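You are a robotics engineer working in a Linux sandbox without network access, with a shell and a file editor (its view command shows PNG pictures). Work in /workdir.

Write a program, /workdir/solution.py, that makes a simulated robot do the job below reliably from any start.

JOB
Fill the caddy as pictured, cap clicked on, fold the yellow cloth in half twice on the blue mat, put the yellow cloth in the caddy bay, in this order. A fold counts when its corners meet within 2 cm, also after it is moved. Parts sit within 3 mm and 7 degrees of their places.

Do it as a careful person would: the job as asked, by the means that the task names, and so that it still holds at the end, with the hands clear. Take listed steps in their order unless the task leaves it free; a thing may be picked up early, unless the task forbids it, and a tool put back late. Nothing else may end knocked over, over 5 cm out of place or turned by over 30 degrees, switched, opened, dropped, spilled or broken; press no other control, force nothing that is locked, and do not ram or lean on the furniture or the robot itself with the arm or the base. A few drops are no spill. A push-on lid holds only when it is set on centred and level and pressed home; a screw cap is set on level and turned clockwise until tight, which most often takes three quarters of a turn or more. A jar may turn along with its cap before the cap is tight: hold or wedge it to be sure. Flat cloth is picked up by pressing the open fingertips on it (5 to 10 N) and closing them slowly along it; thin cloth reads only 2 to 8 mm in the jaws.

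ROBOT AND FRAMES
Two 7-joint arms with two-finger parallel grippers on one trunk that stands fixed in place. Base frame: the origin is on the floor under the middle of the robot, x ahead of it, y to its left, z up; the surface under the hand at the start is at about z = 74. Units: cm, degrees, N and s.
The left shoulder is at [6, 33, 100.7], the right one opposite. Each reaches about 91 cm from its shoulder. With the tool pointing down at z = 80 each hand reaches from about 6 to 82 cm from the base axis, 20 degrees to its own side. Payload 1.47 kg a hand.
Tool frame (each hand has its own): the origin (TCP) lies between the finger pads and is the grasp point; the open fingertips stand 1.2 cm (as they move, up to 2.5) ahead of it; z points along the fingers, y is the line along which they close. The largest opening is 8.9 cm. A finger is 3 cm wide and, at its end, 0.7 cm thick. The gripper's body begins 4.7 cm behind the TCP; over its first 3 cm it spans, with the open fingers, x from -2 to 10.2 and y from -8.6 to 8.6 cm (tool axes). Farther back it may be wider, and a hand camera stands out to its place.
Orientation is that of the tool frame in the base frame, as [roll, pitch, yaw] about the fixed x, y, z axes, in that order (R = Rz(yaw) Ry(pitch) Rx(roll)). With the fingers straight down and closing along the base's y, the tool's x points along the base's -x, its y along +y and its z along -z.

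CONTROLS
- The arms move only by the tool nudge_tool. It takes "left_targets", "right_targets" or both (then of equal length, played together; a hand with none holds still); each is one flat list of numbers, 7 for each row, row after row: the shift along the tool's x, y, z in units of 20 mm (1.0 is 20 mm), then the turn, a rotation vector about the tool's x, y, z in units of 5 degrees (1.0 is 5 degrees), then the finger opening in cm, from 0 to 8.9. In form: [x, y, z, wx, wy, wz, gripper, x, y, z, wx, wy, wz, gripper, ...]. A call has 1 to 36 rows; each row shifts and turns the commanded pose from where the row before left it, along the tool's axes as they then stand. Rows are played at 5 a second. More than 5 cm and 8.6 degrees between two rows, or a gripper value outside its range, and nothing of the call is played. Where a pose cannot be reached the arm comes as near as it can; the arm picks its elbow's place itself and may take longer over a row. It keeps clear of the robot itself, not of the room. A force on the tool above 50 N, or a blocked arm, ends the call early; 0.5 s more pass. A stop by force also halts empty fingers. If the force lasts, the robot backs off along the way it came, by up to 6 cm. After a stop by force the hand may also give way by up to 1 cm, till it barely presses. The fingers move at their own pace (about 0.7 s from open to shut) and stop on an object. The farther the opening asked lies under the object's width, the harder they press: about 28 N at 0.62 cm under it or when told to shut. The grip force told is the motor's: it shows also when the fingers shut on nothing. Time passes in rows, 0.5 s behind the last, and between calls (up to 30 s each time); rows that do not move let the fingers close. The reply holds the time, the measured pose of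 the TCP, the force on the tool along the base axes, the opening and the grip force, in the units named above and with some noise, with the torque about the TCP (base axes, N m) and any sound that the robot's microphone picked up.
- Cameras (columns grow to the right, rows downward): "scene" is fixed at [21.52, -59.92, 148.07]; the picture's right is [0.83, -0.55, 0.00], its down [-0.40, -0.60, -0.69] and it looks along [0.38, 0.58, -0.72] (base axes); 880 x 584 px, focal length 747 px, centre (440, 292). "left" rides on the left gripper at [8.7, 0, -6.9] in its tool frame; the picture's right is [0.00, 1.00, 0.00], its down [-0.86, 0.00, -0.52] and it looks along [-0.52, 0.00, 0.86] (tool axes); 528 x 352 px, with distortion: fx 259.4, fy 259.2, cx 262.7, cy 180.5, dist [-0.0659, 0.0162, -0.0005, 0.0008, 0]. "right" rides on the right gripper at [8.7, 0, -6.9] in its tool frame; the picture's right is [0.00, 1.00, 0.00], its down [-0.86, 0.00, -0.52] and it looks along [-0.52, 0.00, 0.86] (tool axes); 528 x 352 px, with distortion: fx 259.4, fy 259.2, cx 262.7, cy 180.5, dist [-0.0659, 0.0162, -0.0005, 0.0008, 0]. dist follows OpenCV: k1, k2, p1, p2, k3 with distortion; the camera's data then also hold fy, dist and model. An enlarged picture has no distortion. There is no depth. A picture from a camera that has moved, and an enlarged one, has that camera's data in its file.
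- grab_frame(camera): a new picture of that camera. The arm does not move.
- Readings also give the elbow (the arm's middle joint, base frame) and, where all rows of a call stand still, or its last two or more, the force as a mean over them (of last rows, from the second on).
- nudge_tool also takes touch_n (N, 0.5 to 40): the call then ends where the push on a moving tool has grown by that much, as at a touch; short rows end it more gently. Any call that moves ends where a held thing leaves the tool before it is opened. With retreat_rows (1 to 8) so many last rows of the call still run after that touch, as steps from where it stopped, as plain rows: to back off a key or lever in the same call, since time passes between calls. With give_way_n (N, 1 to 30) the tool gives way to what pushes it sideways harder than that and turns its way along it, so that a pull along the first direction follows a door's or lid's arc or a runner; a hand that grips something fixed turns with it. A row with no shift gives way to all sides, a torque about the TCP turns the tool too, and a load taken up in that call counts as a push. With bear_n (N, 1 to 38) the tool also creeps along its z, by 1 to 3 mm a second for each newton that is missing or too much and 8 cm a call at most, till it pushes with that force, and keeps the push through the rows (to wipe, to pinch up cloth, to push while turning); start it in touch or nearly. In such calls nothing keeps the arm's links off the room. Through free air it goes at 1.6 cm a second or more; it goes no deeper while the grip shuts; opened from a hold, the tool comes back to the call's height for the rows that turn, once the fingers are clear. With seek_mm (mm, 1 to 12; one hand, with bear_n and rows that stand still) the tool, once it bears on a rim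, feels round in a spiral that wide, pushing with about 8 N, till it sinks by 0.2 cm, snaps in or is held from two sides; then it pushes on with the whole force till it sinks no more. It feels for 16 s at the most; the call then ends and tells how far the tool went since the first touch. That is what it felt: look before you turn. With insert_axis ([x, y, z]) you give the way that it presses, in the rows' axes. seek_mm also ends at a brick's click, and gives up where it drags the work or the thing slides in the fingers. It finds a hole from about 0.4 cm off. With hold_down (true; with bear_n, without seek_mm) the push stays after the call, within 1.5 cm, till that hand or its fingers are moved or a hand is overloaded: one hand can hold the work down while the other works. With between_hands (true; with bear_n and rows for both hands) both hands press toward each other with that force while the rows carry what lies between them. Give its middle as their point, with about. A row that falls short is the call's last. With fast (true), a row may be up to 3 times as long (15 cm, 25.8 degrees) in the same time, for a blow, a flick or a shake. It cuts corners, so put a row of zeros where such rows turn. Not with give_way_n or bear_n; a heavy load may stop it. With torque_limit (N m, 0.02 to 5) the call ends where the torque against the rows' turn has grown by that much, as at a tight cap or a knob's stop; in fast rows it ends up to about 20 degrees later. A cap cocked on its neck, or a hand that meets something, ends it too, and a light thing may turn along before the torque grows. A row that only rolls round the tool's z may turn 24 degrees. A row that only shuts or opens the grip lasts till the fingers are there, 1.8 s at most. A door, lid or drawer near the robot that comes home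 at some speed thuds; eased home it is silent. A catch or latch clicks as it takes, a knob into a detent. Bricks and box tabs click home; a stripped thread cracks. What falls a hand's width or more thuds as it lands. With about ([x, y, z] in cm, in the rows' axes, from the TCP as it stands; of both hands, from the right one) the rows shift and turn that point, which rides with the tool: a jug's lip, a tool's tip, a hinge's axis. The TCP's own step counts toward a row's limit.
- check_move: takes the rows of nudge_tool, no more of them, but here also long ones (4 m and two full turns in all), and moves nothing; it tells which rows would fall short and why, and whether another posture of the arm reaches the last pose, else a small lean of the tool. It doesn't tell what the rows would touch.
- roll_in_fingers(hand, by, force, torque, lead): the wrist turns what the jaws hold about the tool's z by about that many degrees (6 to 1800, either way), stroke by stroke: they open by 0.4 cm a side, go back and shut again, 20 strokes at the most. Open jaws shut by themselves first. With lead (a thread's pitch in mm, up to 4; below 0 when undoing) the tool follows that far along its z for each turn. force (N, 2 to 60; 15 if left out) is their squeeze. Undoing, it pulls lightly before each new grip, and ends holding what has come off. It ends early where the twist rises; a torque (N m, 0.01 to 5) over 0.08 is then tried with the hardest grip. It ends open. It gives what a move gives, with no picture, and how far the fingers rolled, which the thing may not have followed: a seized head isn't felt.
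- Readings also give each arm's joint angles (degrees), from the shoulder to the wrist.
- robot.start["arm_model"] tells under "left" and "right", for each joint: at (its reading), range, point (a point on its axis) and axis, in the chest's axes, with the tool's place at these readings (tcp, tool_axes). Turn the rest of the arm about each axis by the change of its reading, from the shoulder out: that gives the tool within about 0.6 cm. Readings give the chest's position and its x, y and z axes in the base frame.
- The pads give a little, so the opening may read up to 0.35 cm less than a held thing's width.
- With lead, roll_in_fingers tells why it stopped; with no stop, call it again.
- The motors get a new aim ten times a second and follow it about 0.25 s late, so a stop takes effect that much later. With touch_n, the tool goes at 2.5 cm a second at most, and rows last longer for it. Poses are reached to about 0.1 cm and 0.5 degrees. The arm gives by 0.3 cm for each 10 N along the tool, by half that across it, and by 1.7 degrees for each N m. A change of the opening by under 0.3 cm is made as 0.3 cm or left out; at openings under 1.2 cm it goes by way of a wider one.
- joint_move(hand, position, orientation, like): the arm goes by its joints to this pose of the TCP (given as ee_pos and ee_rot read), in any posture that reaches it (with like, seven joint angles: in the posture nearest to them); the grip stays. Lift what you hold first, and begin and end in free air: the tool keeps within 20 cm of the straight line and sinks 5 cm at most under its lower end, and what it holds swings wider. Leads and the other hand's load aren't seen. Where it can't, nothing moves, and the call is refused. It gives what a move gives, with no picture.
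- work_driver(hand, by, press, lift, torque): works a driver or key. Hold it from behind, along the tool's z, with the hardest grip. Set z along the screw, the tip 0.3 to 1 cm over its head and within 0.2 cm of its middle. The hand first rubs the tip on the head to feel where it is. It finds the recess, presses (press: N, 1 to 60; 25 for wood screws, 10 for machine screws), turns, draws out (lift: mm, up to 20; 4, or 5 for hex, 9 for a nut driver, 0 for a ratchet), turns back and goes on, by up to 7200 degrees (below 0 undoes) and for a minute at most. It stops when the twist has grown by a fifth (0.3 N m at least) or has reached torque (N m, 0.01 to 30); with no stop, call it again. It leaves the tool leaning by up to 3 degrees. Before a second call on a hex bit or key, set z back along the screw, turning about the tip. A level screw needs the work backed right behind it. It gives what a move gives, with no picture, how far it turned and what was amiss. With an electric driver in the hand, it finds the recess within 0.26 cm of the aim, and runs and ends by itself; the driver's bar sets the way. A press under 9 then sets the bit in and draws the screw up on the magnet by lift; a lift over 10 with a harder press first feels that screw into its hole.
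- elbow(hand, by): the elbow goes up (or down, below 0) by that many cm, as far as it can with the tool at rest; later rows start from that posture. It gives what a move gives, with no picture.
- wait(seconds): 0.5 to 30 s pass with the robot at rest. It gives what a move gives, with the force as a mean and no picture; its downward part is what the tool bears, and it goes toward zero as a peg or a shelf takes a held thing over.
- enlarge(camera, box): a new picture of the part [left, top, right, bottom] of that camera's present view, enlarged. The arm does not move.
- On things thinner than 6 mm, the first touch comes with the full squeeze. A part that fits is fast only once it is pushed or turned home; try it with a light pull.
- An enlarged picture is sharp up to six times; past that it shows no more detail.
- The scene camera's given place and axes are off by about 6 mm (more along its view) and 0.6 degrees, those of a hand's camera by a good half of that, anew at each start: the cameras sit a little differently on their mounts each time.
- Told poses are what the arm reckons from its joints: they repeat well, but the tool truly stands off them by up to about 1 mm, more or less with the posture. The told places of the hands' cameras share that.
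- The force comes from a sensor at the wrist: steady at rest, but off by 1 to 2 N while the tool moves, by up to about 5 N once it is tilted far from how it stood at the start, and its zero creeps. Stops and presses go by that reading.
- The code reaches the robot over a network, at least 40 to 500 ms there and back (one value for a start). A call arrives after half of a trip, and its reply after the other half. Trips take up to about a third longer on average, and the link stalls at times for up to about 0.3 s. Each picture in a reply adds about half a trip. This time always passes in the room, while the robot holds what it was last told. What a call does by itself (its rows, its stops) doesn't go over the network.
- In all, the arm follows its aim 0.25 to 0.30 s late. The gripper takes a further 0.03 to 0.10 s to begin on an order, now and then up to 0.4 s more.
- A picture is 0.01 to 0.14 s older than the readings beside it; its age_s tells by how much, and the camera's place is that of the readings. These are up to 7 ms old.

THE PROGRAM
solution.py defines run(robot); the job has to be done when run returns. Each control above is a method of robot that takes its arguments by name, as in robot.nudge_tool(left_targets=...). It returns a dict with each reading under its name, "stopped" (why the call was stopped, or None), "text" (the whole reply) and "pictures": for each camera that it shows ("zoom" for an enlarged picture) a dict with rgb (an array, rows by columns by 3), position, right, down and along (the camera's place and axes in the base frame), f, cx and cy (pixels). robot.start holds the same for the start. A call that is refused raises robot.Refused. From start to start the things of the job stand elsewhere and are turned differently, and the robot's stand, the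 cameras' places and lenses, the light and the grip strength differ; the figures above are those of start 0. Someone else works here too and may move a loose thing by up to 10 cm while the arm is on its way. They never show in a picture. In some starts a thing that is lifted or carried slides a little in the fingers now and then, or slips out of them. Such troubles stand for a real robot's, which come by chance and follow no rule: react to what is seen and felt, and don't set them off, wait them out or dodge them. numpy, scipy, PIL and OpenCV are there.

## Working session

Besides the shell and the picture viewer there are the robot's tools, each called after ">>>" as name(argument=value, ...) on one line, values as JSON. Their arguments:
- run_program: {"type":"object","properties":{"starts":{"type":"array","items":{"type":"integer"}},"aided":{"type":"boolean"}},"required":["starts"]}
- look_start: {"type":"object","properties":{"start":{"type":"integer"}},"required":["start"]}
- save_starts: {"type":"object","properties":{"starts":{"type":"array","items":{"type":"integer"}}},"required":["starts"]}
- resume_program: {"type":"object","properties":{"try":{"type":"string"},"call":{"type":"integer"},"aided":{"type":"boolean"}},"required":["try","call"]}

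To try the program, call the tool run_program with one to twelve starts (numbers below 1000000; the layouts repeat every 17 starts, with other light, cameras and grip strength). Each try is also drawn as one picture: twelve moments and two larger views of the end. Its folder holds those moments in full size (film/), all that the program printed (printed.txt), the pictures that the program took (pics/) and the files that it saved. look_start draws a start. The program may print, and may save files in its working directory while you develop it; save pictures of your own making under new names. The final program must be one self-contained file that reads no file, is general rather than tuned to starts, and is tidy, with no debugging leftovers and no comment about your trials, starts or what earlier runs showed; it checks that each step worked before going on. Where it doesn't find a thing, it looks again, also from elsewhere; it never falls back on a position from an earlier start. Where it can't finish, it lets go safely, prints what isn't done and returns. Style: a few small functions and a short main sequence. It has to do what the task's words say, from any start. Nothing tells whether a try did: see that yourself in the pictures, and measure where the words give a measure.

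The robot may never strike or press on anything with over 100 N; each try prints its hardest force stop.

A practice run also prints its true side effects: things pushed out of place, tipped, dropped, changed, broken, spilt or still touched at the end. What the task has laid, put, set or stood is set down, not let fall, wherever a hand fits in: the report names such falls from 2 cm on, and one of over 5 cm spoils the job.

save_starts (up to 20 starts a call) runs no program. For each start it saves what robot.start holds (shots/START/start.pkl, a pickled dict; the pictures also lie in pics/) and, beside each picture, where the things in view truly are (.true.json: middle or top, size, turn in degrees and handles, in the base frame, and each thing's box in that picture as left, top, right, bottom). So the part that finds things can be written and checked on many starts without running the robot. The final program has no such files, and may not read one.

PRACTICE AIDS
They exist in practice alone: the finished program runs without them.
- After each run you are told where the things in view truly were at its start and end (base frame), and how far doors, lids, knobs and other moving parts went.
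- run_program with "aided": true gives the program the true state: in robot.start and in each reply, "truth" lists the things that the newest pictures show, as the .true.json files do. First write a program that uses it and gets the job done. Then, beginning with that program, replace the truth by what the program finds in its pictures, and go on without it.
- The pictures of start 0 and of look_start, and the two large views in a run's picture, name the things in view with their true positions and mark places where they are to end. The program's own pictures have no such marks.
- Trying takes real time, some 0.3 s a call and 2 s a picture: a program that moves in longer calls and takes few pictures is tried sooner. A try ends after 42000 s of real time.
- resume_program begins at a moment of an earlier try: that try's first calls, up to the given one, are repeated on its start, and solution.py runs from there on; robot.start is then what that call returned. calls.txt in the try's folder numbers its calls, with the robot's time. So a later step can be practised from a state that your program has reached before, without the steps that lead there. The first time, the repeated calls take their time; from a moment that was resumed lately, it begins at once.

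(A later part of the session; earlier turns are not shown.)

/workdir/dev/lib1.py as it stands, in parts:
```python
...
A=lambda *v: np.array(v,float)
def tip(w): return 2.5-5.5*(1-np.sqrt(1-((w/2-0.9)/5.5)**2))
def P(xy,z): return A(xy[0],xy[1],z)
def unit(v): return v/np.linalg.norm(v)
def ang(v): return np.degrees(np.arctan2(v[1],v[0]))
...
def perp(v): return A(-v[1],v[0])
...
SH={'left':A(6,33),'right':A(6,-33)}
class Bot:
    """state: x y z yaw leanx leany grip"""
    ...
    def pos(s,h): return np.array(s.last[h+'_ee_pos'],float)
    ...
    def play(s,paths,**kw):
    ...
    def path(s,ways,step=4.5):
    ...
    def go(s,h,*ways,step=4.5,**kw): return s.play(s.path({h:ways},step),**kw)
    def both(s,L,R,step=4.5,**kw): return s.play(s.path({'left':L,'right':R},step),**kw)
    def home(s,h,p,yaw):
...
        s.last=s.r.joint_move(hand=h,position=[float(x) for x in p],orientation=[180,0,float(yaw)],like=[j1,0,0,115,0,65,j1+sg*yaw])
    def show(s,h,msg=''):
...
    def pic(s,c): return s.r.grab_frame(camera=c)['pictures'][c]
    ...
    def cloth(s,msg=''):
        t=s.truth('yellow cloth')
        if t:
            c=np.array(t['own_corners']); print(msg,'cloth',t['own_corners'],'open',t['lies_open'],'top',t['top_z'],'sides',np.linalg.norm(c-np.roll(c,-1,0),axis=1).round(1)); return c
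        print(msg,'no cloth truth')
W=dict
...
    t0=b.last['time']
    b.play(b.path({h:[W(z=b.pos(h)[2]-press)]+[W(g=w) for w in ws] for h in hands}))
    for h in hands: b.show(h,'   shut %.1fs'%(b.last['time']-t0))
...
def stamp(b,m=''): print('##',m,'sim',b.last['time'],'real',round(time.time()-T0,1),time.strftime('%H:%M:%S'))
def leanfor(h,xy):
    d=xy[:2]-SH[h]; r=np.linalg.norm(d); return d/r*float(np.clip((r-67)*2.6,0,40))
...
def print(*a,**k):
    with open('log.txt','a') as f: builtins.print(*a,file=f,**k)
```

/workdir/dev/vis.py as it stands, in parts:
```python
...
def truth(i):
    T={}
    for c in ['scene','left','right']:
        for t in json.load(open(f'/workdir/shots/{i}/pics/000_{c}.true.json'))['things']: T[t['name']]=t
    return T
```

View /workdir/tmp/a.png

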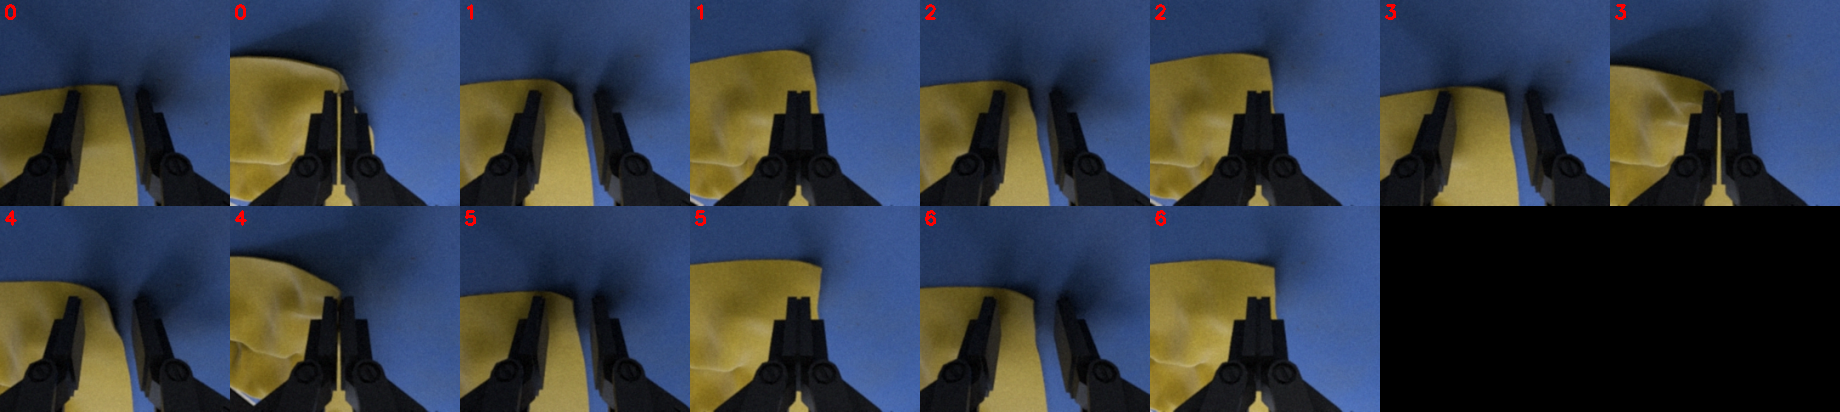

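```bash
cd /workdir; ls; ls dev runs; cat dev/lib1.py
```

```text
dev
montage.py
pics
runs
shots
solution.py
start0
tmp
dev:
e1.py
e2.py
e3.py
e4.py
e5.py
e6.py
e7.py
kin.py
lib0.py
lib1.py
vis.py

runs:
002_start1
003_start1
005_start10
005_start3
005_start5
006_start1
006_start10
006_start14
006_start3
006_start5
006_start8
007_start10
008_start1
008_start10
008_start14
008_start3
009_start3
010_start10
import cv2, numpy as np, pickle, time
from scipy.spatial.transform import Rotation as Rot
np.set_printoptions(precision=2, suppress=True)
A=lambda *v: np.array(v,float)
def tip(w): return 2.5-5.5*(1-np.sqrt(1-((w/2-0.9)/5.5)**2))
def P(xy,z): return A(xy[0],xy[1],z)
def unit(v): return v/np.linalg.norm(v)
def ang(v): return np.degrees(np.arctan2(v[1],v[0]))
def head(a): return A(np.cos(np.radians(a)),np.sin(np.radians(a)))
def wrap(a): return (a+180)%360-180
def perp(v): return A(-v[1],v[0])
def orient(yaw,lean=(0,0)):
    return (Rot.from_rotvec([lean[1],-lean[0],0],degrees=True)*Rot.from_euler('xyz',[180,0,yaw],degrees=True)).as_matrix()
SH={'left':A(6,33),'right':A(6,-33)}
class Bot:
    """state: x y z yaw leanx leany grip"""
    def __init__(s,robot):
        s.r=robot; s.last=robot.start; s.grip={h:min(8.9,robot.start[h+'_gripper_width']) for h in('left','right')}
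        s.cmd={}
        for h in s.grip:
            if robot.start[h+'_finger_force']>5: s.grip[h]=0
    def pos(s,h): return np.array(s.last[h+'_ee_pos'],float)
    def rot(s,h): return Rot.from_euler('xyz',s.last[h+'_ee_rot'],degrees=True).as_matrix()
    def state(s,h):
        if h in s.cmd: return s.cmd[h].copy()
        return s.meas(h)
    def meas(s,h):
        R=s.rot(h); z=R[:,2]; a=np.degrees(np.arccos(np.clip(-z[2],-1,1))); lean=z[:2]/max(np.linalg.norm(z[:2]),1e-9)*a
        x=Rot.from_rotvec([lean[1],-lean[0],0],degrees=True).inv().apply(R[:,0]); yaw=ang(x)
        J=s.last[h+'_joint angles']; sg=1 if h=='left' else -1
        est=sg*J[6]+ang(s.pos(h)[:2]-SH[h]); yaw=est+wrap(yaw-est)
        return np.r_[s.pos(h),yaw,lean,s.grip[h]]
    def rows(s,h,states):
        w=s.state(h); p,R=w[:3],orient(w[3],w[4:6]); out=[]
        for w in states:
            q,Q=w[:3],orient(w[3],w[4:6])
            out.append([*(R.T@(q-p)/2),*(Rot.from_matrix(R.T@Q).as_rotvec(degrees=True)/5),w[6]]); p,R=q,Q
        return out
    def play(s,paths,**kw):
        n=len(next(iter(paths.values()))); t0=s.last['time']
        for i in range(0,n,36):
            a={h+'_targets':[float(x) for r in s.rows(h,v[i:i+36]) for x in r] for h,v in paths.items()}
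            s.last=s.r.nudge_tool(**a,**kw)
            for h,v in paths.items():
                s.grip[h]=v[i:i+36][-1][6]; s.cmd[h]=v[i:i+36][-1].copy()
                if s.last['stopped'] or 'bear_n' in kw or np.linalg.norm(s.last[h+'_wrist_force'])<1.5 or np.linalg.norm(s.pos(h)-s.cmd[h][:3])>1.5: del s.cmd[h]
            if s.last['stopped']:
                if 'as much as was asked' not in s.last['stopped']: print('  stopped:',s.last['stopped'])
                return s.last
        for h,v in paths.items():
            e=np.linalg.norm(s.pos(h)-v[-1][:3])
            if e>0.9: print('  SHORT',h,round(e,2),s.last[h+'_joint angles'],[l for l in s.last['text'].split('\n') if ': [' not in l])
        if s.last['time']-t0>n*0.2+2.5: print('  slow: rows',n,'took',round(s.last['time']-t0,1))
        return s.last
    def path(s,ways,step=4.5):
        cur={h:s.state(h) for h in ways}; out={h:[] for h in ways}
        for k in range(len(next(iter(ways.values())))):
            tg={}; n=1
            for h in ways:
                w=ways[h][k]; t=cur[h].copy()
                for key,sl in (('p',slice(0,3)),('xy',slice(0,2)),('z',2),('yaw',3),('lean',slice(4,6)),('g',6)):
                    if key in w: t[sl]=w[key]
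                tg[h]=t; d=t-cur[h]
                n=max(n,int(np.ceil(np.linalg.norm(d[:3])/w.get('step',step))),int(np.ceil(np.linalg.norm(d[3:6])/7.8)))
            for h in ways:
                for i in range(1,n+1):
                    r=cur[h]+(tg[h]-cur[h])*i/n; r[6]=tg[h][6]; out[h].append(r)
                cur[h]=tg[h]
        return out
    def go(s,h,*ways,step=4.5,**kw): return s.play(s.path({h:ways},step),**kw)
    def both(s,L,R,step=4.5,**kw): return s.play(s.path({'left':L,'right':R},step),**kw)
    def home(s,h,p,yaw):
        s.cmd.pop(h,0); sg=1 if h=='left' else -1; j1=-sg*ang(p[:2]-SH[h])
        s.last=s.r.joint_move(hand=h,position=[float(x) for x in p],orientation=[180,0,float(yaw)],like=[j1,0,0,115,0,65,j1+sg*yaw])
    def show(s,h,msg=''):
        l=s.last; print(msg,'t',l['time'],h,s.meas(h)[:6],'F',l[h+'_wrist_force'],'w',l[h+'_gripper_width'],l[h+'_finger_force'],'J',np.round(l[h+'_joint angles']).astype(int))
    def pic(s,c): return s.r.grab_frame(camera=c)['pictures'][c]
    def truth(s,name):
        for t in (s.last.get('truth') or []):
            if t['name']==name: return t
    def cloth(s,msg=''):
        t=s.truth('yellow cloth')
        if t:
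            c=np.array(t['own_corners']); print(msg,'cloth',t['own_corners'],'open',t['lies_open'],'top',t['top_z'],'sides',np.linalg.norm(c-np.roll(c,-1,0),axis=1).round(1)); return c
        print(msg,'no cloth truth')
W=dict
def touch(b,h,w0):
    r=b.go(h,W(z=74+tip(w0)-0.5,g=w0),step=0.5,touch_n=3)
    print('   touch',h,'tip z',round(b.pos(h)[2]-tip(w0),2),'F',r[h+'_wrist_force'])
def shut(b,hands,w0,press=0.35,ws=(0,)):
    t0=b.last['time']
    b.play(b.path({h:[W(z=b.pos(h)[2]-press)]+[W(g=w) for w in ws] for h in hands}))
    for h in hands: b.show(h,'   shut %.1fs'%(b.last['time']-t0))
T0=time.time()
def stamp(b,m=''): print('##',m,'sim',b.last['time'],'real',round(time.time()-T0,1),time.strftime('%H:%M:%S'))
def leanfor(h,xy):
    d=xy[:2]-SH[h]; r=np.linalg.norm(d); return d/r*float(np.clip((r-67)*2.6,0,40))
import builtins
def print(*a,**k):
    with open('log.txt','a') as f: builtins.print(*a,file=f,**k)
```

```bash
cd /workdir; cat dev/e5.py; cat dev/vis.py; cat montage.py; cat shots/0/pics/000_scene.true.json | head -c 5000
```

```text
def run(robot):
    b=Bot(robot); stamp(b)
    c=b.cloth(); m=np.array(b.truth('blue mat')['top']); cad=b.truth('white caddy'); cen=np.array(b.truth('yellow cloth')['centre'])
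    a=cad['yaw']; cy=cad['centre'][1]+abs(9.8*np.sin(np.radians(a)))+abs(13.3*np.cos(np.radians(a)))
    yr=max(m[1]-17,cy+4.5)
    b.home('left',A(m[0]-10,30,100),-90); b.show('left'); b.home('right',A(m[0]-15,-28,102),50); b.show('right')
    p=c[2]; d=unit((cen-p)[:2]); q=p[:2]+d*2.2
    b.go('left',W(p=P(q,86),yaw=ang(-d),g=4.0),W(z=77.8)); touch(b,'left',4); shut(b,['left'],4); stamp(b,'pinched')
    goal=A(m[0]-15,yr+1)
    b.go('left',W(z=79),W(xy=goal),W(z=77),W(g=3.0),W(z=81),W(p=A(m[0]-4,goal[1]+14,104),yaw=0,g=8.9),step=3.5); b.pic('left'); c=b.cloth(); stamp(b,'dragged')
    e=unit((c[3]-c[2])[:2]); n=perp(e); w0=4.0
    qr=c[2][:2]+1.8*e+2.4*n; ql=c[3][:2]-1.8*e+2.4*n
    b.both([W(p=P(ql,86),yaw=ang(e),g=w0,lean=e*(leanfor('left',ql)@e)),W(z=78.5)],[W(p=P(qr,86),yaw=ang(e),g=w0),W(z=77.8)])
    b.pic('left'); b.pic('right')
    touch(b,'left',w0); touch(b,'right',w0); shut(b,['left','right'],w0); stamp(b,'pinched both'); b.cloth()
    b.pic('left'); b.pic('right')
    x0=m[0]-18; yl=yr+28
    b.both([W(z=84),W(p=A(x0,yl-3,106),yaw=90,lean=A(0,0))],[W(z=84),W(p=A(x0,yr+3,106),yaw=90)],step=3.5); b.cloth()
    if min(b.last[h+'_gripper_width'] for h in SH)<0.1: return
    b.both([W(xy=A(x0,yl))],[W(xy=A(x0,yr))],step=0.3,touch_n=1.5); b.show('left'); b.show('right'); b.cloth(); b.pic('scene'); stamp(b,'stretched')
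    yl,yr=b.pos('left')[1]-0.3,b.pos('right')[1]+0.3
    def w(h,x,z,y): return W(p=A(x,y,z),lean=A(leanfor(h,A(x,y))[0],0))
    b.both([w('left',x0,103.5,yl),w('left',x0+22,87,yl)],[w('right',x0,103.5,yr),w('right',x0+22,87,yr)],step=2); b.show('left'); b.show('right'); c=b.cloth(); b.pic('scene'); b.pic('left'); b.pic('right'); stamp(b,'laid')
    tl=c[0][:2]+A(1.2,-1.8); tr=c[1][:2]+A(1.2,1.8)
    b.both([W(xy=tl+A(5,0),z=83,lean=A(0,0)),W(xy=tl,z=79),W(z=77.3)],[W(xy=tr+A(5,0),z=83,lean=A(0,0)),W(xy=tr,z=79),W(z=77.3)],step=2); b.cloth(); b.pic('left'); b.pic('right')
    b.both([W(g=3),W(z=80),W(z=86)],[W(g=3),W(z=80),W(z=86)],step=2); c=b.cloth(); print('gaps',c[0]-c[3],c[1]-c[2])
    b.both([W(p=A(m[0]-12,yr+14,100),yaw=0,g=8.9)],[W(p=A(m[0]-15,yr-18,100))]); b.pic('left'); b.pic('scene'); b.cloth(); stamp(b,'folded')
import cv2, numpy as np, pickle, json
def loadpic(path):
    p=json.load(open(path+'.json')); p={k:(np.array(v) if isinstance(v,list) else v) for k,v in p.items()}
    p['rgb']=cv2.imread(path+'.png')[...,::-1].copy(); return p
def project(pic,P):
    P=np.asarray(P,float); d=P-pic['position']
    z=d@pic['along']; x=d@pic['right']/z; y=d@pic['down']/z
    if 'dist' in pic:
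        k1,k2,p1,p2,k3=pic['dist']; r2=x*x+y*y; g=1+k1*r2+k2*r2*r2+k3*r2**3
        x,y=x*g+2*p1*x*y+p2*(r2+2*x*x), y*g+p1*(r2+2*y*y)+2*p2*x*y
    return np.stack([pic['cx']+pic['f']*x,pic['cy']+pic.get('fy',pic['f'])*y],-1)
def topview(pic,c,half,z,res):
    "far (+x) is up, +y is left"
    n=int(2*half*res); a=half-(np.arange(n)+0.5)/res
    X,Y=np.meshgrid(c[0]+a,c[1]+a,indexing='ij')
    uv=project(pic,np.stack([X,Y,np.full_like(X,z)],-1)).astype(np.float32)
    return cv2.remap(pic['rgb'],uv[...,0],uv[...,1],cv2.INTER_LINEAR)
def truth(i):
    T={}
    for c in ['scene','left','right']:
        for t in json.load(open(f'/workdir/shots/{i}/pics/000_{c}.true.json'))['things']: T[t['name']]=t
    return T
import sys,cv2,numpy as np
def montage(ims,cols,out,scale=1.0,labels=None):
    ims=[cv2.imread(i) if isinstance(i,str) else i for i in ims]
    if scale!=1: ims=[cv2.resize(i,None,fx=scale,fy=scale,interpolation=cv2.INTER_AREA if scale<1 else cv2.INTER_CUBIC) for i in ims]
    h=max(i.shape[0] for i in ims);w=max(i.shape[1] for i in ims)
    rows=(len(ims)+cols-1)//cols
    M=np.zeros((rows*h,cols*w,3),np.uint8)
    for k,i in enumerate(ims):
        if i.ndim==2: i=np.dstack([i]*3)
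        i=i.copy()
        if labels: cv2.putText(i,str(labels[k]),(4,18),0,0.6,(0,0,255),2)
        M[k//cols*h:k//cols*h+i.shape[0],k%cols*w:k%cols*w+i.shape[1]]=i
    cv2.imwrite(out,M)
{"time_s": 0.0, "things": [{"name": "white caddy", "centre": [55.7, -9.9, 75.4], "size": [19.6, 26.6, 2.6], "yaw": 7.0, "tilt": 1, "foot_top_z": [74.0, 76.9], "box": [333, 252, 587, 466]}, {"name": "screen spray", "centre": [49.9, -32.0, 79.3], "size": [3.4, 3.4, 10.6], "yaw": -61.0, "tilt": 0, "foot_top_z": [74.0, 84.6], "box": [510, 455, 549, 527]}, {"name": "dust brush", "centre": [41.4, -20.9, 78.4], "size": [2.1, 2.1, 8.8], "yaw": -99.0, "tilt": 0, "foot_top_z": [74.0, 82.8], "box": [391, 424, 412, 481]}, {"name": "swab tube", "centre": [66.6, -30.2, 78.0], "size": [2.6, 2.6, 8.0], "yaw": 61.0, "tilt": 0, "foot_top_z": [74.0, 82.0], "box": [620, 379, 656, 438]}, {"name": "cleaning putty pot", "centre": [38.6, -13.2, 76.1], "size": [4.7, 4.7, 4.2], "yaw": -60.0, "tilt": 0, "foot_top_z": [74.0, 78.2], "box": [325, 398, 369, 452]}, {"name": "spray cap", "centre": [43.7, -30.2, 75.4], "size": [2.6, 2.6, 2.8], "yaw": -171.0, "tilt": 0, "foot_top_z": [74.0, 76.8], "box": [456, 506, 482, 542]}, {"name": "yellow cloth", "centre": [59.8, 38.2, 75.8], "corners": [[53.0, 28.9, 74.2], [59.7, 26.3, 76.8], [70.9, 39.2, 74.1], [56.4, 46.8, 75.3]], "top_z": 80.2, "own_corners": [[63.3, 43.2, 74.1], [55.2, 40.1, 74.1], [53.0, 28.9, 74.2], [70.9, 39.2, 74.1]], "lies_open": 0.27, "box": [271, 114, 334, 199]}, {"name": "blue mat", "top": [55.2, 13.5, 74.1], "size": [41.0, 38.0], "yaw": -90.0}, {"name": "caddy bay", "top": [56.1, -13.3, 74.5], "size": [18.8, 18.8], "yaw": 7.0}, {"name": "white charging lead", "centre": [47.6, -41.5, 74.2], "corners": [[40.2, -39.3, 74.2], [40.2, -43.5, 74.2], [57.2, -44.2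, 74.4], [56.9, -38.8, 74.4]], "top_z": 74.4, "box": [530, 527, 659, 584]}, {"name": "wide white plug", "centre": [59.0, -38.8, 74.4], "size": [1.6, 0.9, 4.4], "yaw": -90.0, "tilt": 90, "foot_top_z": [74.0, 74.9], "box": [618, 503, 654, 531]}]}
```

View /workdir/start0/pics/000_scene.png

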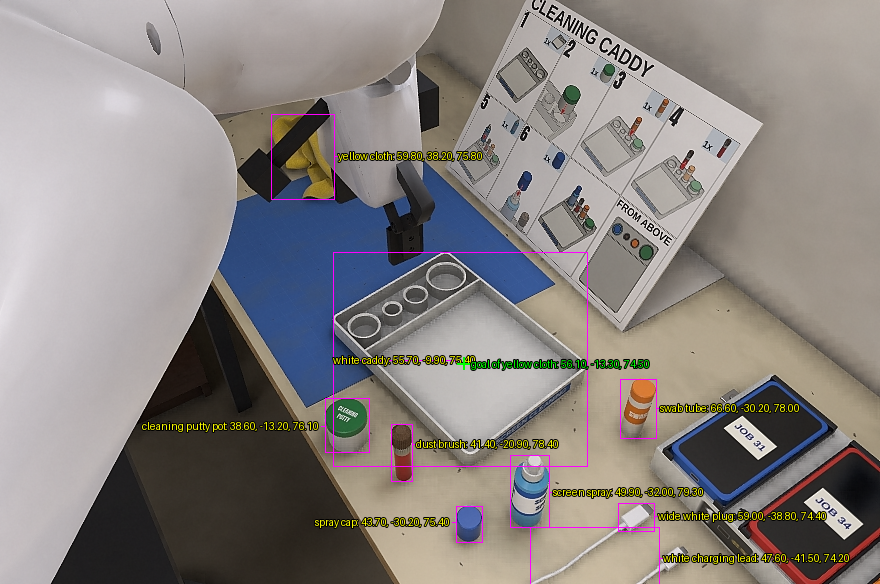

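```bash
cd /workdir; cat dev/e6.py; ls runs/009_start3/pics runs/008_start1/pics; cat runs/008_start1/log.txt 2>/dev/null | head -50 || cat runs/008_start1/printed.txt
```

```text
def pinch1(b,h,q,yaw,w0,press=0.4,lean=A(0,0)):
    b.go(h,W(p=P(q,82),yaw=yaw,g=w0,lean=lean),W(z=79))
    touch(b,h,w0); shut(b,[h],w0,press)
def peek(b,q):
    b.go('left',W(z=84),W(p=A(q[0]+2,q[1],92),yaw=0,lean=A(0,0),g=8.9)); b.pic('left'); b.pic('scene'); return b.cloth()
def run(robot):
    b=Bot(robot); b.pic('left'); b.last=robot.wait(seconds=0.5); c=b.cloth()
    e=unit((c[0]-c[1])[:2]); n=-perp(e)
    q=(c[0]+c[1])[:2]/2+n*7.5
    pinch1(b,'left',q,ang(n),5.0)
    b.go('left',W(z=93),step=2); b.pic('scene'); b.cloth('lifted')
    b.go('left',W(xy=q+e*12,z=91),W(xy=q-e*3,z=79),W(xy=q-e*6,z=77.3),step=2); b.pic('scene'); b.cloth('laid')
    b.go('left',W(g=3),W(z=81)); c=peek(b,q); stamp(b)
    q=np.array(b.truth('yellow cloth')['centre'])[:2]
    pinch1(b,'left',q,ang(n),6.0)
    b.go('left',W(z=90),step=2); b.pic('scene'); b.cloth('lifted')
    b.go('left',W(z=77.5),W(g=6),W(z=81),step=2); c=peek(b,q); stamp(b)
runs/008_start1/pics:
000_left.json
000_left.png
000_right.json
000_right.png
000_scene.json
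000_scene.png
009_left.json
009_left.png
011_left.json
011_left.png
012_right.json
012_right.png
018_left.json
018_left.png
019_right.json
019_right.png
023_scene.json
023_scene.png
025_scene.json
025_scene.png
026_left.json
026_left.png
027_right.json
027_right.png
029_left.json
029_left.png
030_right.json
030_right.png
034_left.json
034_left.png
035_scene.json
035_scene.png

runs/009_start3/pics:
037_scene.json
037_scene.png
038_left.json
038_left.png
045_scene.json
045_scene.png
047_scene.json
047_scene.png
050_left.json
050_left.png
051_scene.json
051_scene.png
057_scene.json
057_scene.png
060_left.json
060_left.png
061_scene.json
061_scene.png
##  sim 0.0 real 0.1 12:07:03
 cloth [[53.9, 35.2, 74.5], [46.8, 30.5, 74.1], [43.9, 16.6, 74.2], [61.3, 29.4, 74.2]] open 0.27 top 80.0 sides [ 8.5 14.2 21.6  9.4]
 t 2.3 left [ 40.19  30.03 100.01 -90.    -0.1   -0.  ] F [0.2, -0.1, -0.2] w 8.87 0.0 J [  7 -26  -2 136  -1  70 -84]
 t 5.2 right [ 35.18 -28.02 101.96  50.     0.05   0.22] F [0.0, -0.1, 0.1] w 8.87 0.1 J [ 11 -36  -1 140   0  76 -40]
   touch left tip z 74.29 F [0.2, 0.4, 1.4]
   shut 1.4s t 10.2 left [  45.26   18.37   76.74 -118.4     0.3    -0.28] F [0.1, -1.3, 6.9] w 0.23 28.0 J [ 16  12   4 140  -2  27 -97]
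## pinched sim 10.2 real 33.1 12:07:36
 cloth [[49.1, 31.8, 76.3], [44.8, 27.3, 74.2], [33.3, 4.3, 74.2], [56.3, 18.7, 74.3]] open 0.41 top 78.6 sides [ 6.6 25.7 27.1 15.1]
## dragged sim 16.4 real 57.6 12:08:01
   touch left tip z 74.32 F [0.1, -0.2, 1.1]
   touch right tip z 74.4 F [0.0, -0.8, 1.8]
  slow: rows 2 took 5.8
   shut 5.8s t 28.5 left [53.74 19.7  76.75 31.7   0.22  0.02] F [-0.2, -0.1, 6.4] w 0.29 4.4 J [  8  23   7 123  -5  34  51]
   shut 5.8s t 28.5 right [33.68  7.39 76.82 32.    0.48  0.18] F [-0.3, -2.2, 8.4] w 0.2 27.8 J [ 29  25  26 124 -20  35  38]
## pinched both sim 28.5 real 134.6 12:09:18
 cloth [[49.2, 31.9, 76.0], [44.8, 27.3, 74.2], [32.5, 5.9, 74.2], [56.0, 19.7, 74.2]] open 0.36 top 78.5 sides [ 6.6 24.7 27.3 14.1]
 cloth [[33.5, 34.7, 78.3], [27.5, 9.5, 80.1], [32.0, 7.3, 102.0], [32.4, 33.2, 102.0]] open 0.16 top 104.2 sides [26.  22.5 25.9 23.8]
 t 34.7 left [ 32.22  33.77 105.68  90.2   -0.2   -0.  ] F [0.1, -1.0, 0.1] w 0.29 4.2 J [ -4 -43   2 138   1  85  87]
 t 34.7 right [ 32.26   6.44 105.52  90.2   -0.1    0.3 ] F [-0.3, 0.6, 0.0] w 0.17 28.0 J [ 19  -2  36 104   1  77 -35]
 cloth [[33.5, 34.7, 77.9], [26.8, 10.4, 80.1], [33.5, 5.8, 102.7], [32.8, 35.4, 101.9]] open 0.11 top 104.2 sides [25.3 24.  29.6 24. ]
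## stretched sim 34.7 real 193.0 12:10:16
 t 38.8 left [54.16 33.37 86.93 90.2  -0.1  -0.1 ] F [0.5, -0.1, -0.9] w 0.29 4.3 J [ -5   9   4 123  -1  48  90]
 t 38.8 right [54.32  6.55 87.14 90.1   0.2  -0.2 ] F [-0.5, -0.3, 0.6] w 0.17 28.2 J [ 20  38  26  84 -18  63 -40]
 cloth [[33.9, 35.2, 74.1], [35.2, 6.7, 74.3], [55.1, 5.8, 83.6], [54.8, 34.9, 83.1]] open 0.69 top 85.5 sides [28.5 22.  29.1 22.8]
## laid sim 38.8 real 222.7 12:10:46
 cloth [[33.3, 35.7, 74.1], [34.9, 6.6, 74.3], [37.6, 7.3, 74.4], [36.4, 35.0, 74.4]] open 0.42 top 77.7 sides [29.1  2.8 27.7  3.2]
 cloth [[33.3, 35.7, 74.1], [35.9, 6.5, 74.3], [39.1, 7.2, 74.7], [35.6, 34.9, 74.4]] open 0.44 top 77.4 sides [29.3  3.3 27.9  2.5]
gaps [-2.3  0.8 -0.3] [-3.2 -0.7 -0.4]
 cloth [[33.3, 35.7, 74.1], [35.9, 6.5, 74.3], [39.1, 7.2, 74.7], [35.6, 34.9, 74.4]] open 0.44 top 77.4 sides [29.3  3.3 27.9  2.5]
## folded sim 47.8 real 262.1 12:11:25
```

View /workdir/runs/009_start3/film.png

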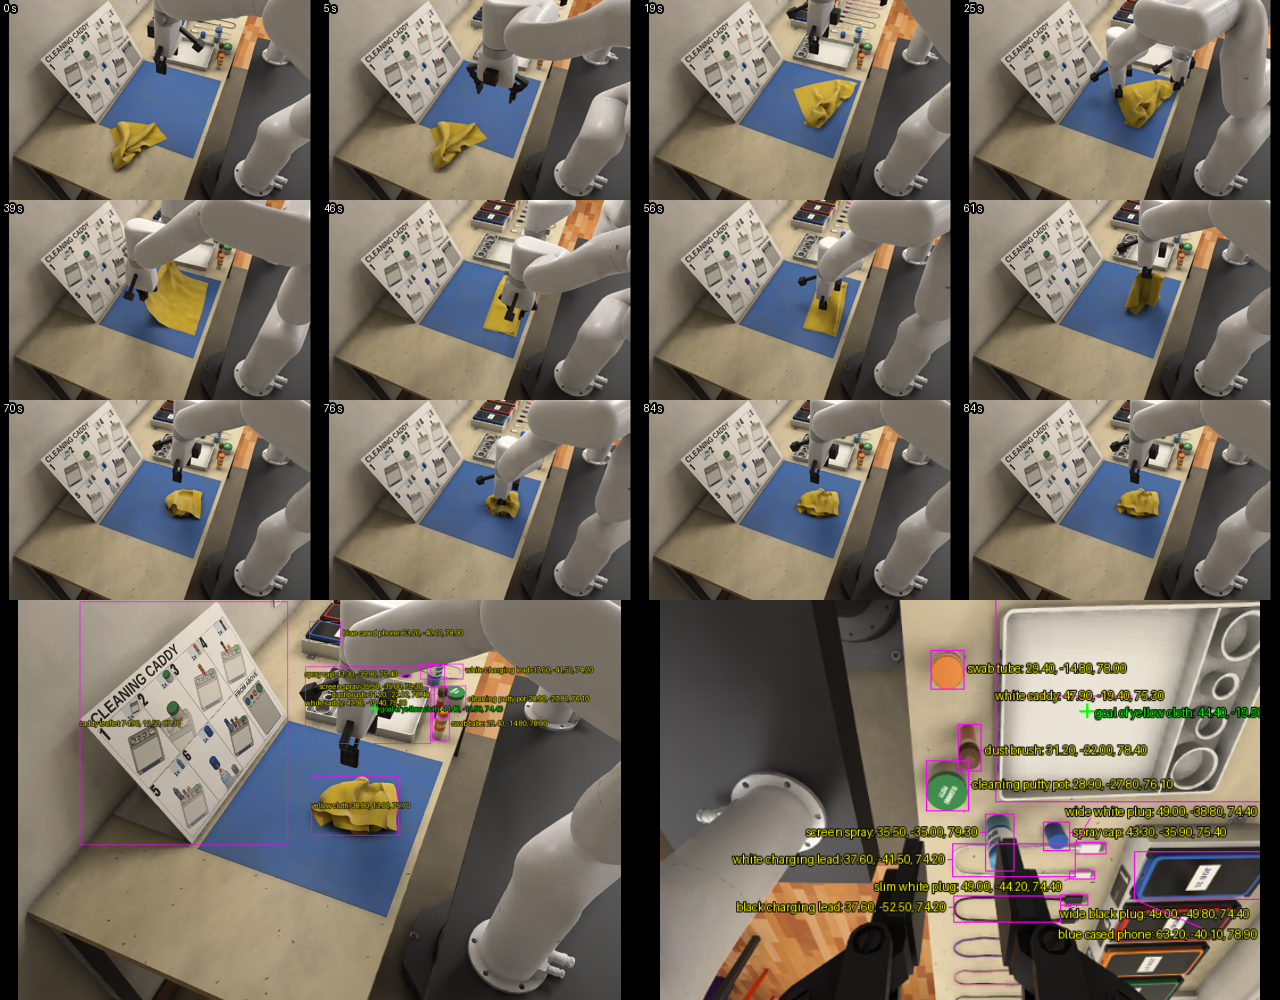

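```bash
cd /workdir/dev; python3 -c "
from vis import *
for i in range(17):
    T=truth(i)
    f=lambda n,k='centre': tuple(T[n][k][:2]) if n in T else None
    print(i,'mat',f('blue mat','top'),'cad',f('white caddy'),T.get('white caddy',{}).get('yaw'),'bay',f('caddy bay','top'),'pot',f('cleaning putty pot'),'swab',f('swab tube'),'brush',f('dust brush'),'spray',f('screen spray'),'cap',f('spray cap'))
"
```

```text
0 mat (55.2, 13.5) cad (55.7, -9.9) 7.0 bay (56.1, -13.3) pot (38.6, -13.2) swab (66.6, -30.2) brush (41.4, -20.9) spray (49.9, -32.0) cap (43.7, -30.2)
1 mat (50.2, 8.5) cad (51.6, -12.5) 175.0 bay (51.8, -9.0) pot (36.6, -15.0) swab (36.2, -22.2) brush (34.2, -30.2) spray (48.1, -31.0) cap (58.1, -30.9)
2 mat (60.2, 8.5) cad (71.5, -26.7) 90.0 bay (75.0, -26.7) pot (46.2, -15.1) swab (51.9, -19.1) brush (51.7, -14.4) spray (50.6, -35.0) cap (52.1, -25.4)
3 mat (45.2, 13.5) cad (47.9, -19.4) -88.0 bay (44.4, -19.5) pot (28.9, -27.8) swab (29.4, -14.8) brush (31.2, -22.0) spray (35.5, -35.0) cap (43.3, -35.9)
4 mat (60.2, 8.5) cad (64.4, -28.7) 97.0 bay (67.9, -28.3) pot (62.3, -13.5) swab (44.6, -28.2) brush (42.9, -20.1) spray (45.0, -40.2) cap (45.1, -33.6)
5 mat (60.2, 18.5) cad (64.8, -13.2) -93.0 bay (61.3, -13.0) pot (44.9, -10.1) swab (50.5, -27.7) brush (46.2, -22.3) spray (43.5, -29.3) cap (44.2, -16.3)
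6 mat (60.2, 8.5) cad (66.6, -19.5) -169.0 bay (65.9, -16.1) pot (46.3, -18.1) swab (43.9, -28.2) brush (51.4, -25.6) spray (61.3, -39.1) cap (54.3, -40.4)
7 mat (55.2, 13.5) cad (57.5, -23.6) 90.0 bay (61.0, -23.6) pot (38.6, -12.6) swab (38.8, -27.5) brush (39.4, -22.4) spray (67.4, -9.0) cap (40.1, -34.3)
8 mat (70.2, 3.5) cad (74.5, -17.4) -172.0 bay (74.0, -13.9) pot (58.9, -19.3) swab (53.4, -40.6) brush (56.6, -29.3) spray (60.0, -42.5) cap (83.0, -37.7)
9 mat (50.2, 13.5) cad (53.7, -9.4) 176.0 bay (53.9, -5.9) pot (35.2, -10.5) swab (35.9, -22.1) brush (37.0, -15.8) spray (39.8, -29.0) cap (55.8, -30.6)
10 mat (55.2, 18.5) cad (59.7, -13.3) -90.0 bay (56.2, -13.3) pot (40.8, -11.4) swab (42.2, -23.1) brush (40.1, -18.7) spray (46.5, -29.4) cap (39.2, -4.8)
11 mat (70.2, 3.5) cad (74.7, -28.3) -90.0 bay (71.2, -28.3) pot (55.0, -21.2) swab (53.4, -27.6) brush (56.2, -32.0) spray (62.8, -43.4) cap (55.0, -37.2)
12 mat (60.2, 8.5) cad (63.4, -15.2) -14.0 bay (62.5, -18.6) pot (46.5, -14.3) swab (56.0, -39.3) brush (46.2, -32.0) spray (48.7, -37.6) cap (41.6, -35.9)
13 mat (60.2, 8.5) cad (65.5, -16.8) -175.0 bay (65.2, -13.3) pot (43.5, -14.7) swab (50.0, -19.3) brush (54.2, -34.5) spray (47.9, -36.8) cap (68.0, -37.7)
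14 mat (70.2, 13.5) cad (74.7, -18.3) -90.0 bay (71.2, -18.3) pot (55.2, -10.3) swab (55.6, -17.7) brush (54.4, -22.4) spray (72.1, -32.1) cap (57.3, -30.6)
15 mat (60.2, 13.5) cad (65.8, -14.7) 13.0 bay (66.6, -18.1) pot (49.2, -14.3) swab (45.2, -23.3) brush (50.4, -21.9) spray (43.6, -28.9) cap (56.1, -32.8)
16 mat (60.2, 18.5) cad (67.2, -6.1) -1.0 bay (67.1, -9.6) pot (47.7, -4.4) swab (49.6, -15.7) brush (43.5, -14.9) spray (49.5, -29.3) cap (64.8, -27.1)
```

```bash
cd /workdir/dev; cat > lib2.py <<'EOF'
LAY={(55.7,-9.9):0,(51.6,-12.5):1,(71.5,-26.7):2,(47.9,-19.4):3,(64.4,-28.7):4,(64.8,-13.2):5,(66.6,-19.5):6,(57.5,-23.6):7,(74.5,-17.4):8,(53.7,-9.4):9,(59.7,-13.3):10,(74.7,-28.3):11,(63.4,-15.2):12,(65.5,-16.8):13,(74.7,-18.3):14,(65.8,-14.7):15,(67.2,-6.1):16}
def layout(b):
    c=np.array(b.truth('white caddy')['centre'][:2]); return LAY[min(LAY,key=lambda k:np.linalg.norm(c-k))]
def multi(b,ways,**kw): return b.play(b.path(ways,kw.pop('step',4.5)),**kw)
def touch(b,h,w0):
    r=b.go(h,W(z=74+tip(w0)-0.5),step=0.5,touch_n=3)
    print('   touch',h,'tip z',round(b.pos(h)[2]-tip(w0),2),'F',r[h+'_wrist_force'])
def wipe(b,hands,out,w1,press=0.2):
    for h in hands: touch(b,h,0)
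    ws=np.arange(1.4,w1+0.01,0.6)
    multi(b,{h:[W(z=b.pos(h)[2]-press)]+[W(xy=b.pos(h)[:2]+out*(w-0.3)/2,g=w) for w in ws]+[W()] for h in hands})
    for h in hands: b.show(h,'   wiped')
    multi(b,{h:[W(z=78.5),W(z=84)] for h in hands},step=3)
def gap(c): return round(max(np.linalg.norm(p-q) for p in c for q in c),2)
def xl(h,xy): return A(leanfor(h,xy)[0],0)
EOF
cat > e8.py <<'EOF'
def run(robot):
    b=Bot(robot); stamp(b); k=layout(b); H=['left','right']
    c=b.cloth(); m=np.array(b.truth('blue mat')['top']); cad=b.truth('white caddy'); cen=np.array(b.truth('yellow cloth')['centre'])
    a=cad['yaw']; cy=cad['centre'][1]+abs(9.8*np.sin(np.radians(a)))+abs(13.3*np.cos(np.radians(a)))
    yr=max(m[1]-16,cy+5.5)
    b.home('left',A(m[0]-10,30,100),-90); b.home('right',A(m[0]-15,-28,102),50)
    p=c[2]; d=unit((cen-p)[:2]); q=p[:2]+d*2.2
    b.go('left',W(p=P(q,86),yaw=ang(-d),g=4.0),W(z=77.8)); touch(b,'left',4); shut(b,['left'],4); stamp(b,'pinched')
    goal=A(m[0]-14,yr+1)
    b.go('left',W(z=79),W(xy=goal),W(z=77.6),step=3.5); wipe(b,['left'],A(0,0),4.4)
    b.go('left',W(p=A(m[0]-4,goal[1]+14,104),yaw=0,g=8.9),step=4.5); b.pic('left'); c=b.cloth(); stamp(b,'dragged')
    e=unit((c[3]-c[2])[:2]); n=perp(e); w0=4.0
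    qr=c[2][:2]+1.8*e+2.4*n; ql=c[3][:2]-1.8*e+2.4*n
    b.both([W(p=P(ql,86),yaw=ang(e),g=w0,lean=e*(leanfor('left',ql)@e)),W(z=78.2)],[W(p=P(qr,86),yaw=ang(e),g=w0),W(z=77.8)])
    touch(b,'left',w0); touch(b,'right',w0); shut(b,H,w0); stamp(b,'pinched both'); b.cloth()
    x0=m[0]-17; yl=yr+27
    def w(h,x,z,y): return W(p=A(x,y,z),lean=xl(h,A(x,y)))
    def lift():
        b.both([W(z=84),W(p=A(x0,yl-1.5,105),yaw=90,lean=A(0,0))],[W(z=84),W(p=A(x0,yr+1.5,105),yaw=90)],step=3.5); b.cloth('lifted')
        if min(b.last[h+'_gripper_width'] for h in SH)<0.1: return
        b.both([W(xy=A(x0,yl+1))],[W(xy=A(x0,yr-1))],step=0.3,touch_n=1.5); b.show('left'); b.show('right'); b.cloth('stretched')
        return b.pos('left')[1]-0.4,b.pos('right')[1]+0.4
    ys=lift()
    if not ys: return
    multi(b,{h:[w(h,x0,102,y),w(h,x0+22,86,y),w(h,x0+26,77.8,y)] for h,y in zip(H,ys)},step=2.2); b.cloth('laid')
    wipe(b,H,A(1,0),4.4); 
    b.both([W(p=A(x0+12,yr+16,104),yaw=0,g=8.9,lean=A(0,0))],[W(p=A(x0,yr-18,100),lean=A(0,0))]); b.pic('left'); c=b.cloth('flat'); stamp(b,'flat')
    # fold 1
    e=unit((c[0]-c[1])[:2]); n=-perp(e)
    qr=c[1][:2]+1.8*e+2.4*n; ql=c[0][:2]-1.8*e+2.4*n
    b.both([W(p=P(ql,86),yaw=ang(e),g=w0),W(z=77.8)],[W(p=P(qr,92),yaw=ang(e),g=w0),W(z=77.8)])
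    touch(b,'left',w0); touch(b,'right',w0); shut(b,H,w0); stamp(b,'pinched near'); b.cloth()
    ys=lift()
    if not ys: return
    multi(b,{h:[w(h,x0,102,y),w(h,x0+22,86,y),w(h,x0+12,85,y)] for h,y in zip(H,ys)},step=2.2); c=b.cloth('laid'); b.pic('left'); b.pic('right')
    e=unit((c[3]-c[2])[:2]); n=-perp(e); mid=(c[2]+c[3])[:2]/2+4.3*n; half=(ys[0]-ys[1])/2
    multi(b,{h:[W(p=P(mid+s*half*e+n*1.5,80),lean=A(0,0),yaw=ang(e)),W(p=P(mid+s*half*e,77.8))] for h,s in zip(H,(1,-1))},step=2); b.cloth('over')
    wipe(b,H,-n,4.4)
    b.both([W(p=A(x0+6,yr+13,100),yaw=0,g=8.9)],[W(p=A(x0,yr-25,100))]); b.pic('left'); c=b.cloth('FOLD1'); print('GAPS1',c[0]-c[3],c[1]-c[2]); stamp(b,'fold1')
    # fold 2
    l=(c[0]+c[3])[:2]/2; r=(c[1]+c[2])[:2]/2; e=unit(l-r); n=-perp(e); w0=[4.0,5.0][k%2]; off=w0/2+0.4
    q=l+n*7.0-e*off
    b.go('left',W(p=P(q,86),yaw=ang(n),g=w0),W(z=78.2)); touch(b,'left',w0); shut(b,['left'],w0,0.4); b.cloth('pinched'); b.pic('left')
    y=yr+6
    b.go('left',W(z=84),W(p=A(x0,y+6,104),yaw=90),W(xy=A(x0,y)),step=3); b.cloth('hanging'); b.pic('scene')
    b.go('left',W(z=102),W(p=A(x0+22,y,86)),W(p=A(x0+12,y,85)),step=2.2); c=b.cloth('laid'); b.pic('left'); b.pic('scene')
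    t=(c[1]+c[2])[:2]/2+A(2*off-0.5,-7.0)*A(1,[1,-1][int((c[1]+c[2])[1]/2<y)])
    b.go('left',W(p=P(t+A(1.5,0),80.5)),W(p=P(t,78.2)),step=2); b.cloth('over'); b.pic('scene')
    wipe(b,['left'],A(-1,0),w0+0.4)
    b.go('left',W(p=A(x0+6,y,94),yaw=0,g=8.9)); b.pic('left'); b.pic('scene'); c=b.cloth('FOLD2'); print('GAPS2',gap(c)); stamp(b,'fold2')
EOF
cat lib1.py lib2.py e8.py > ../solution.py
```

```text
(no output)
```

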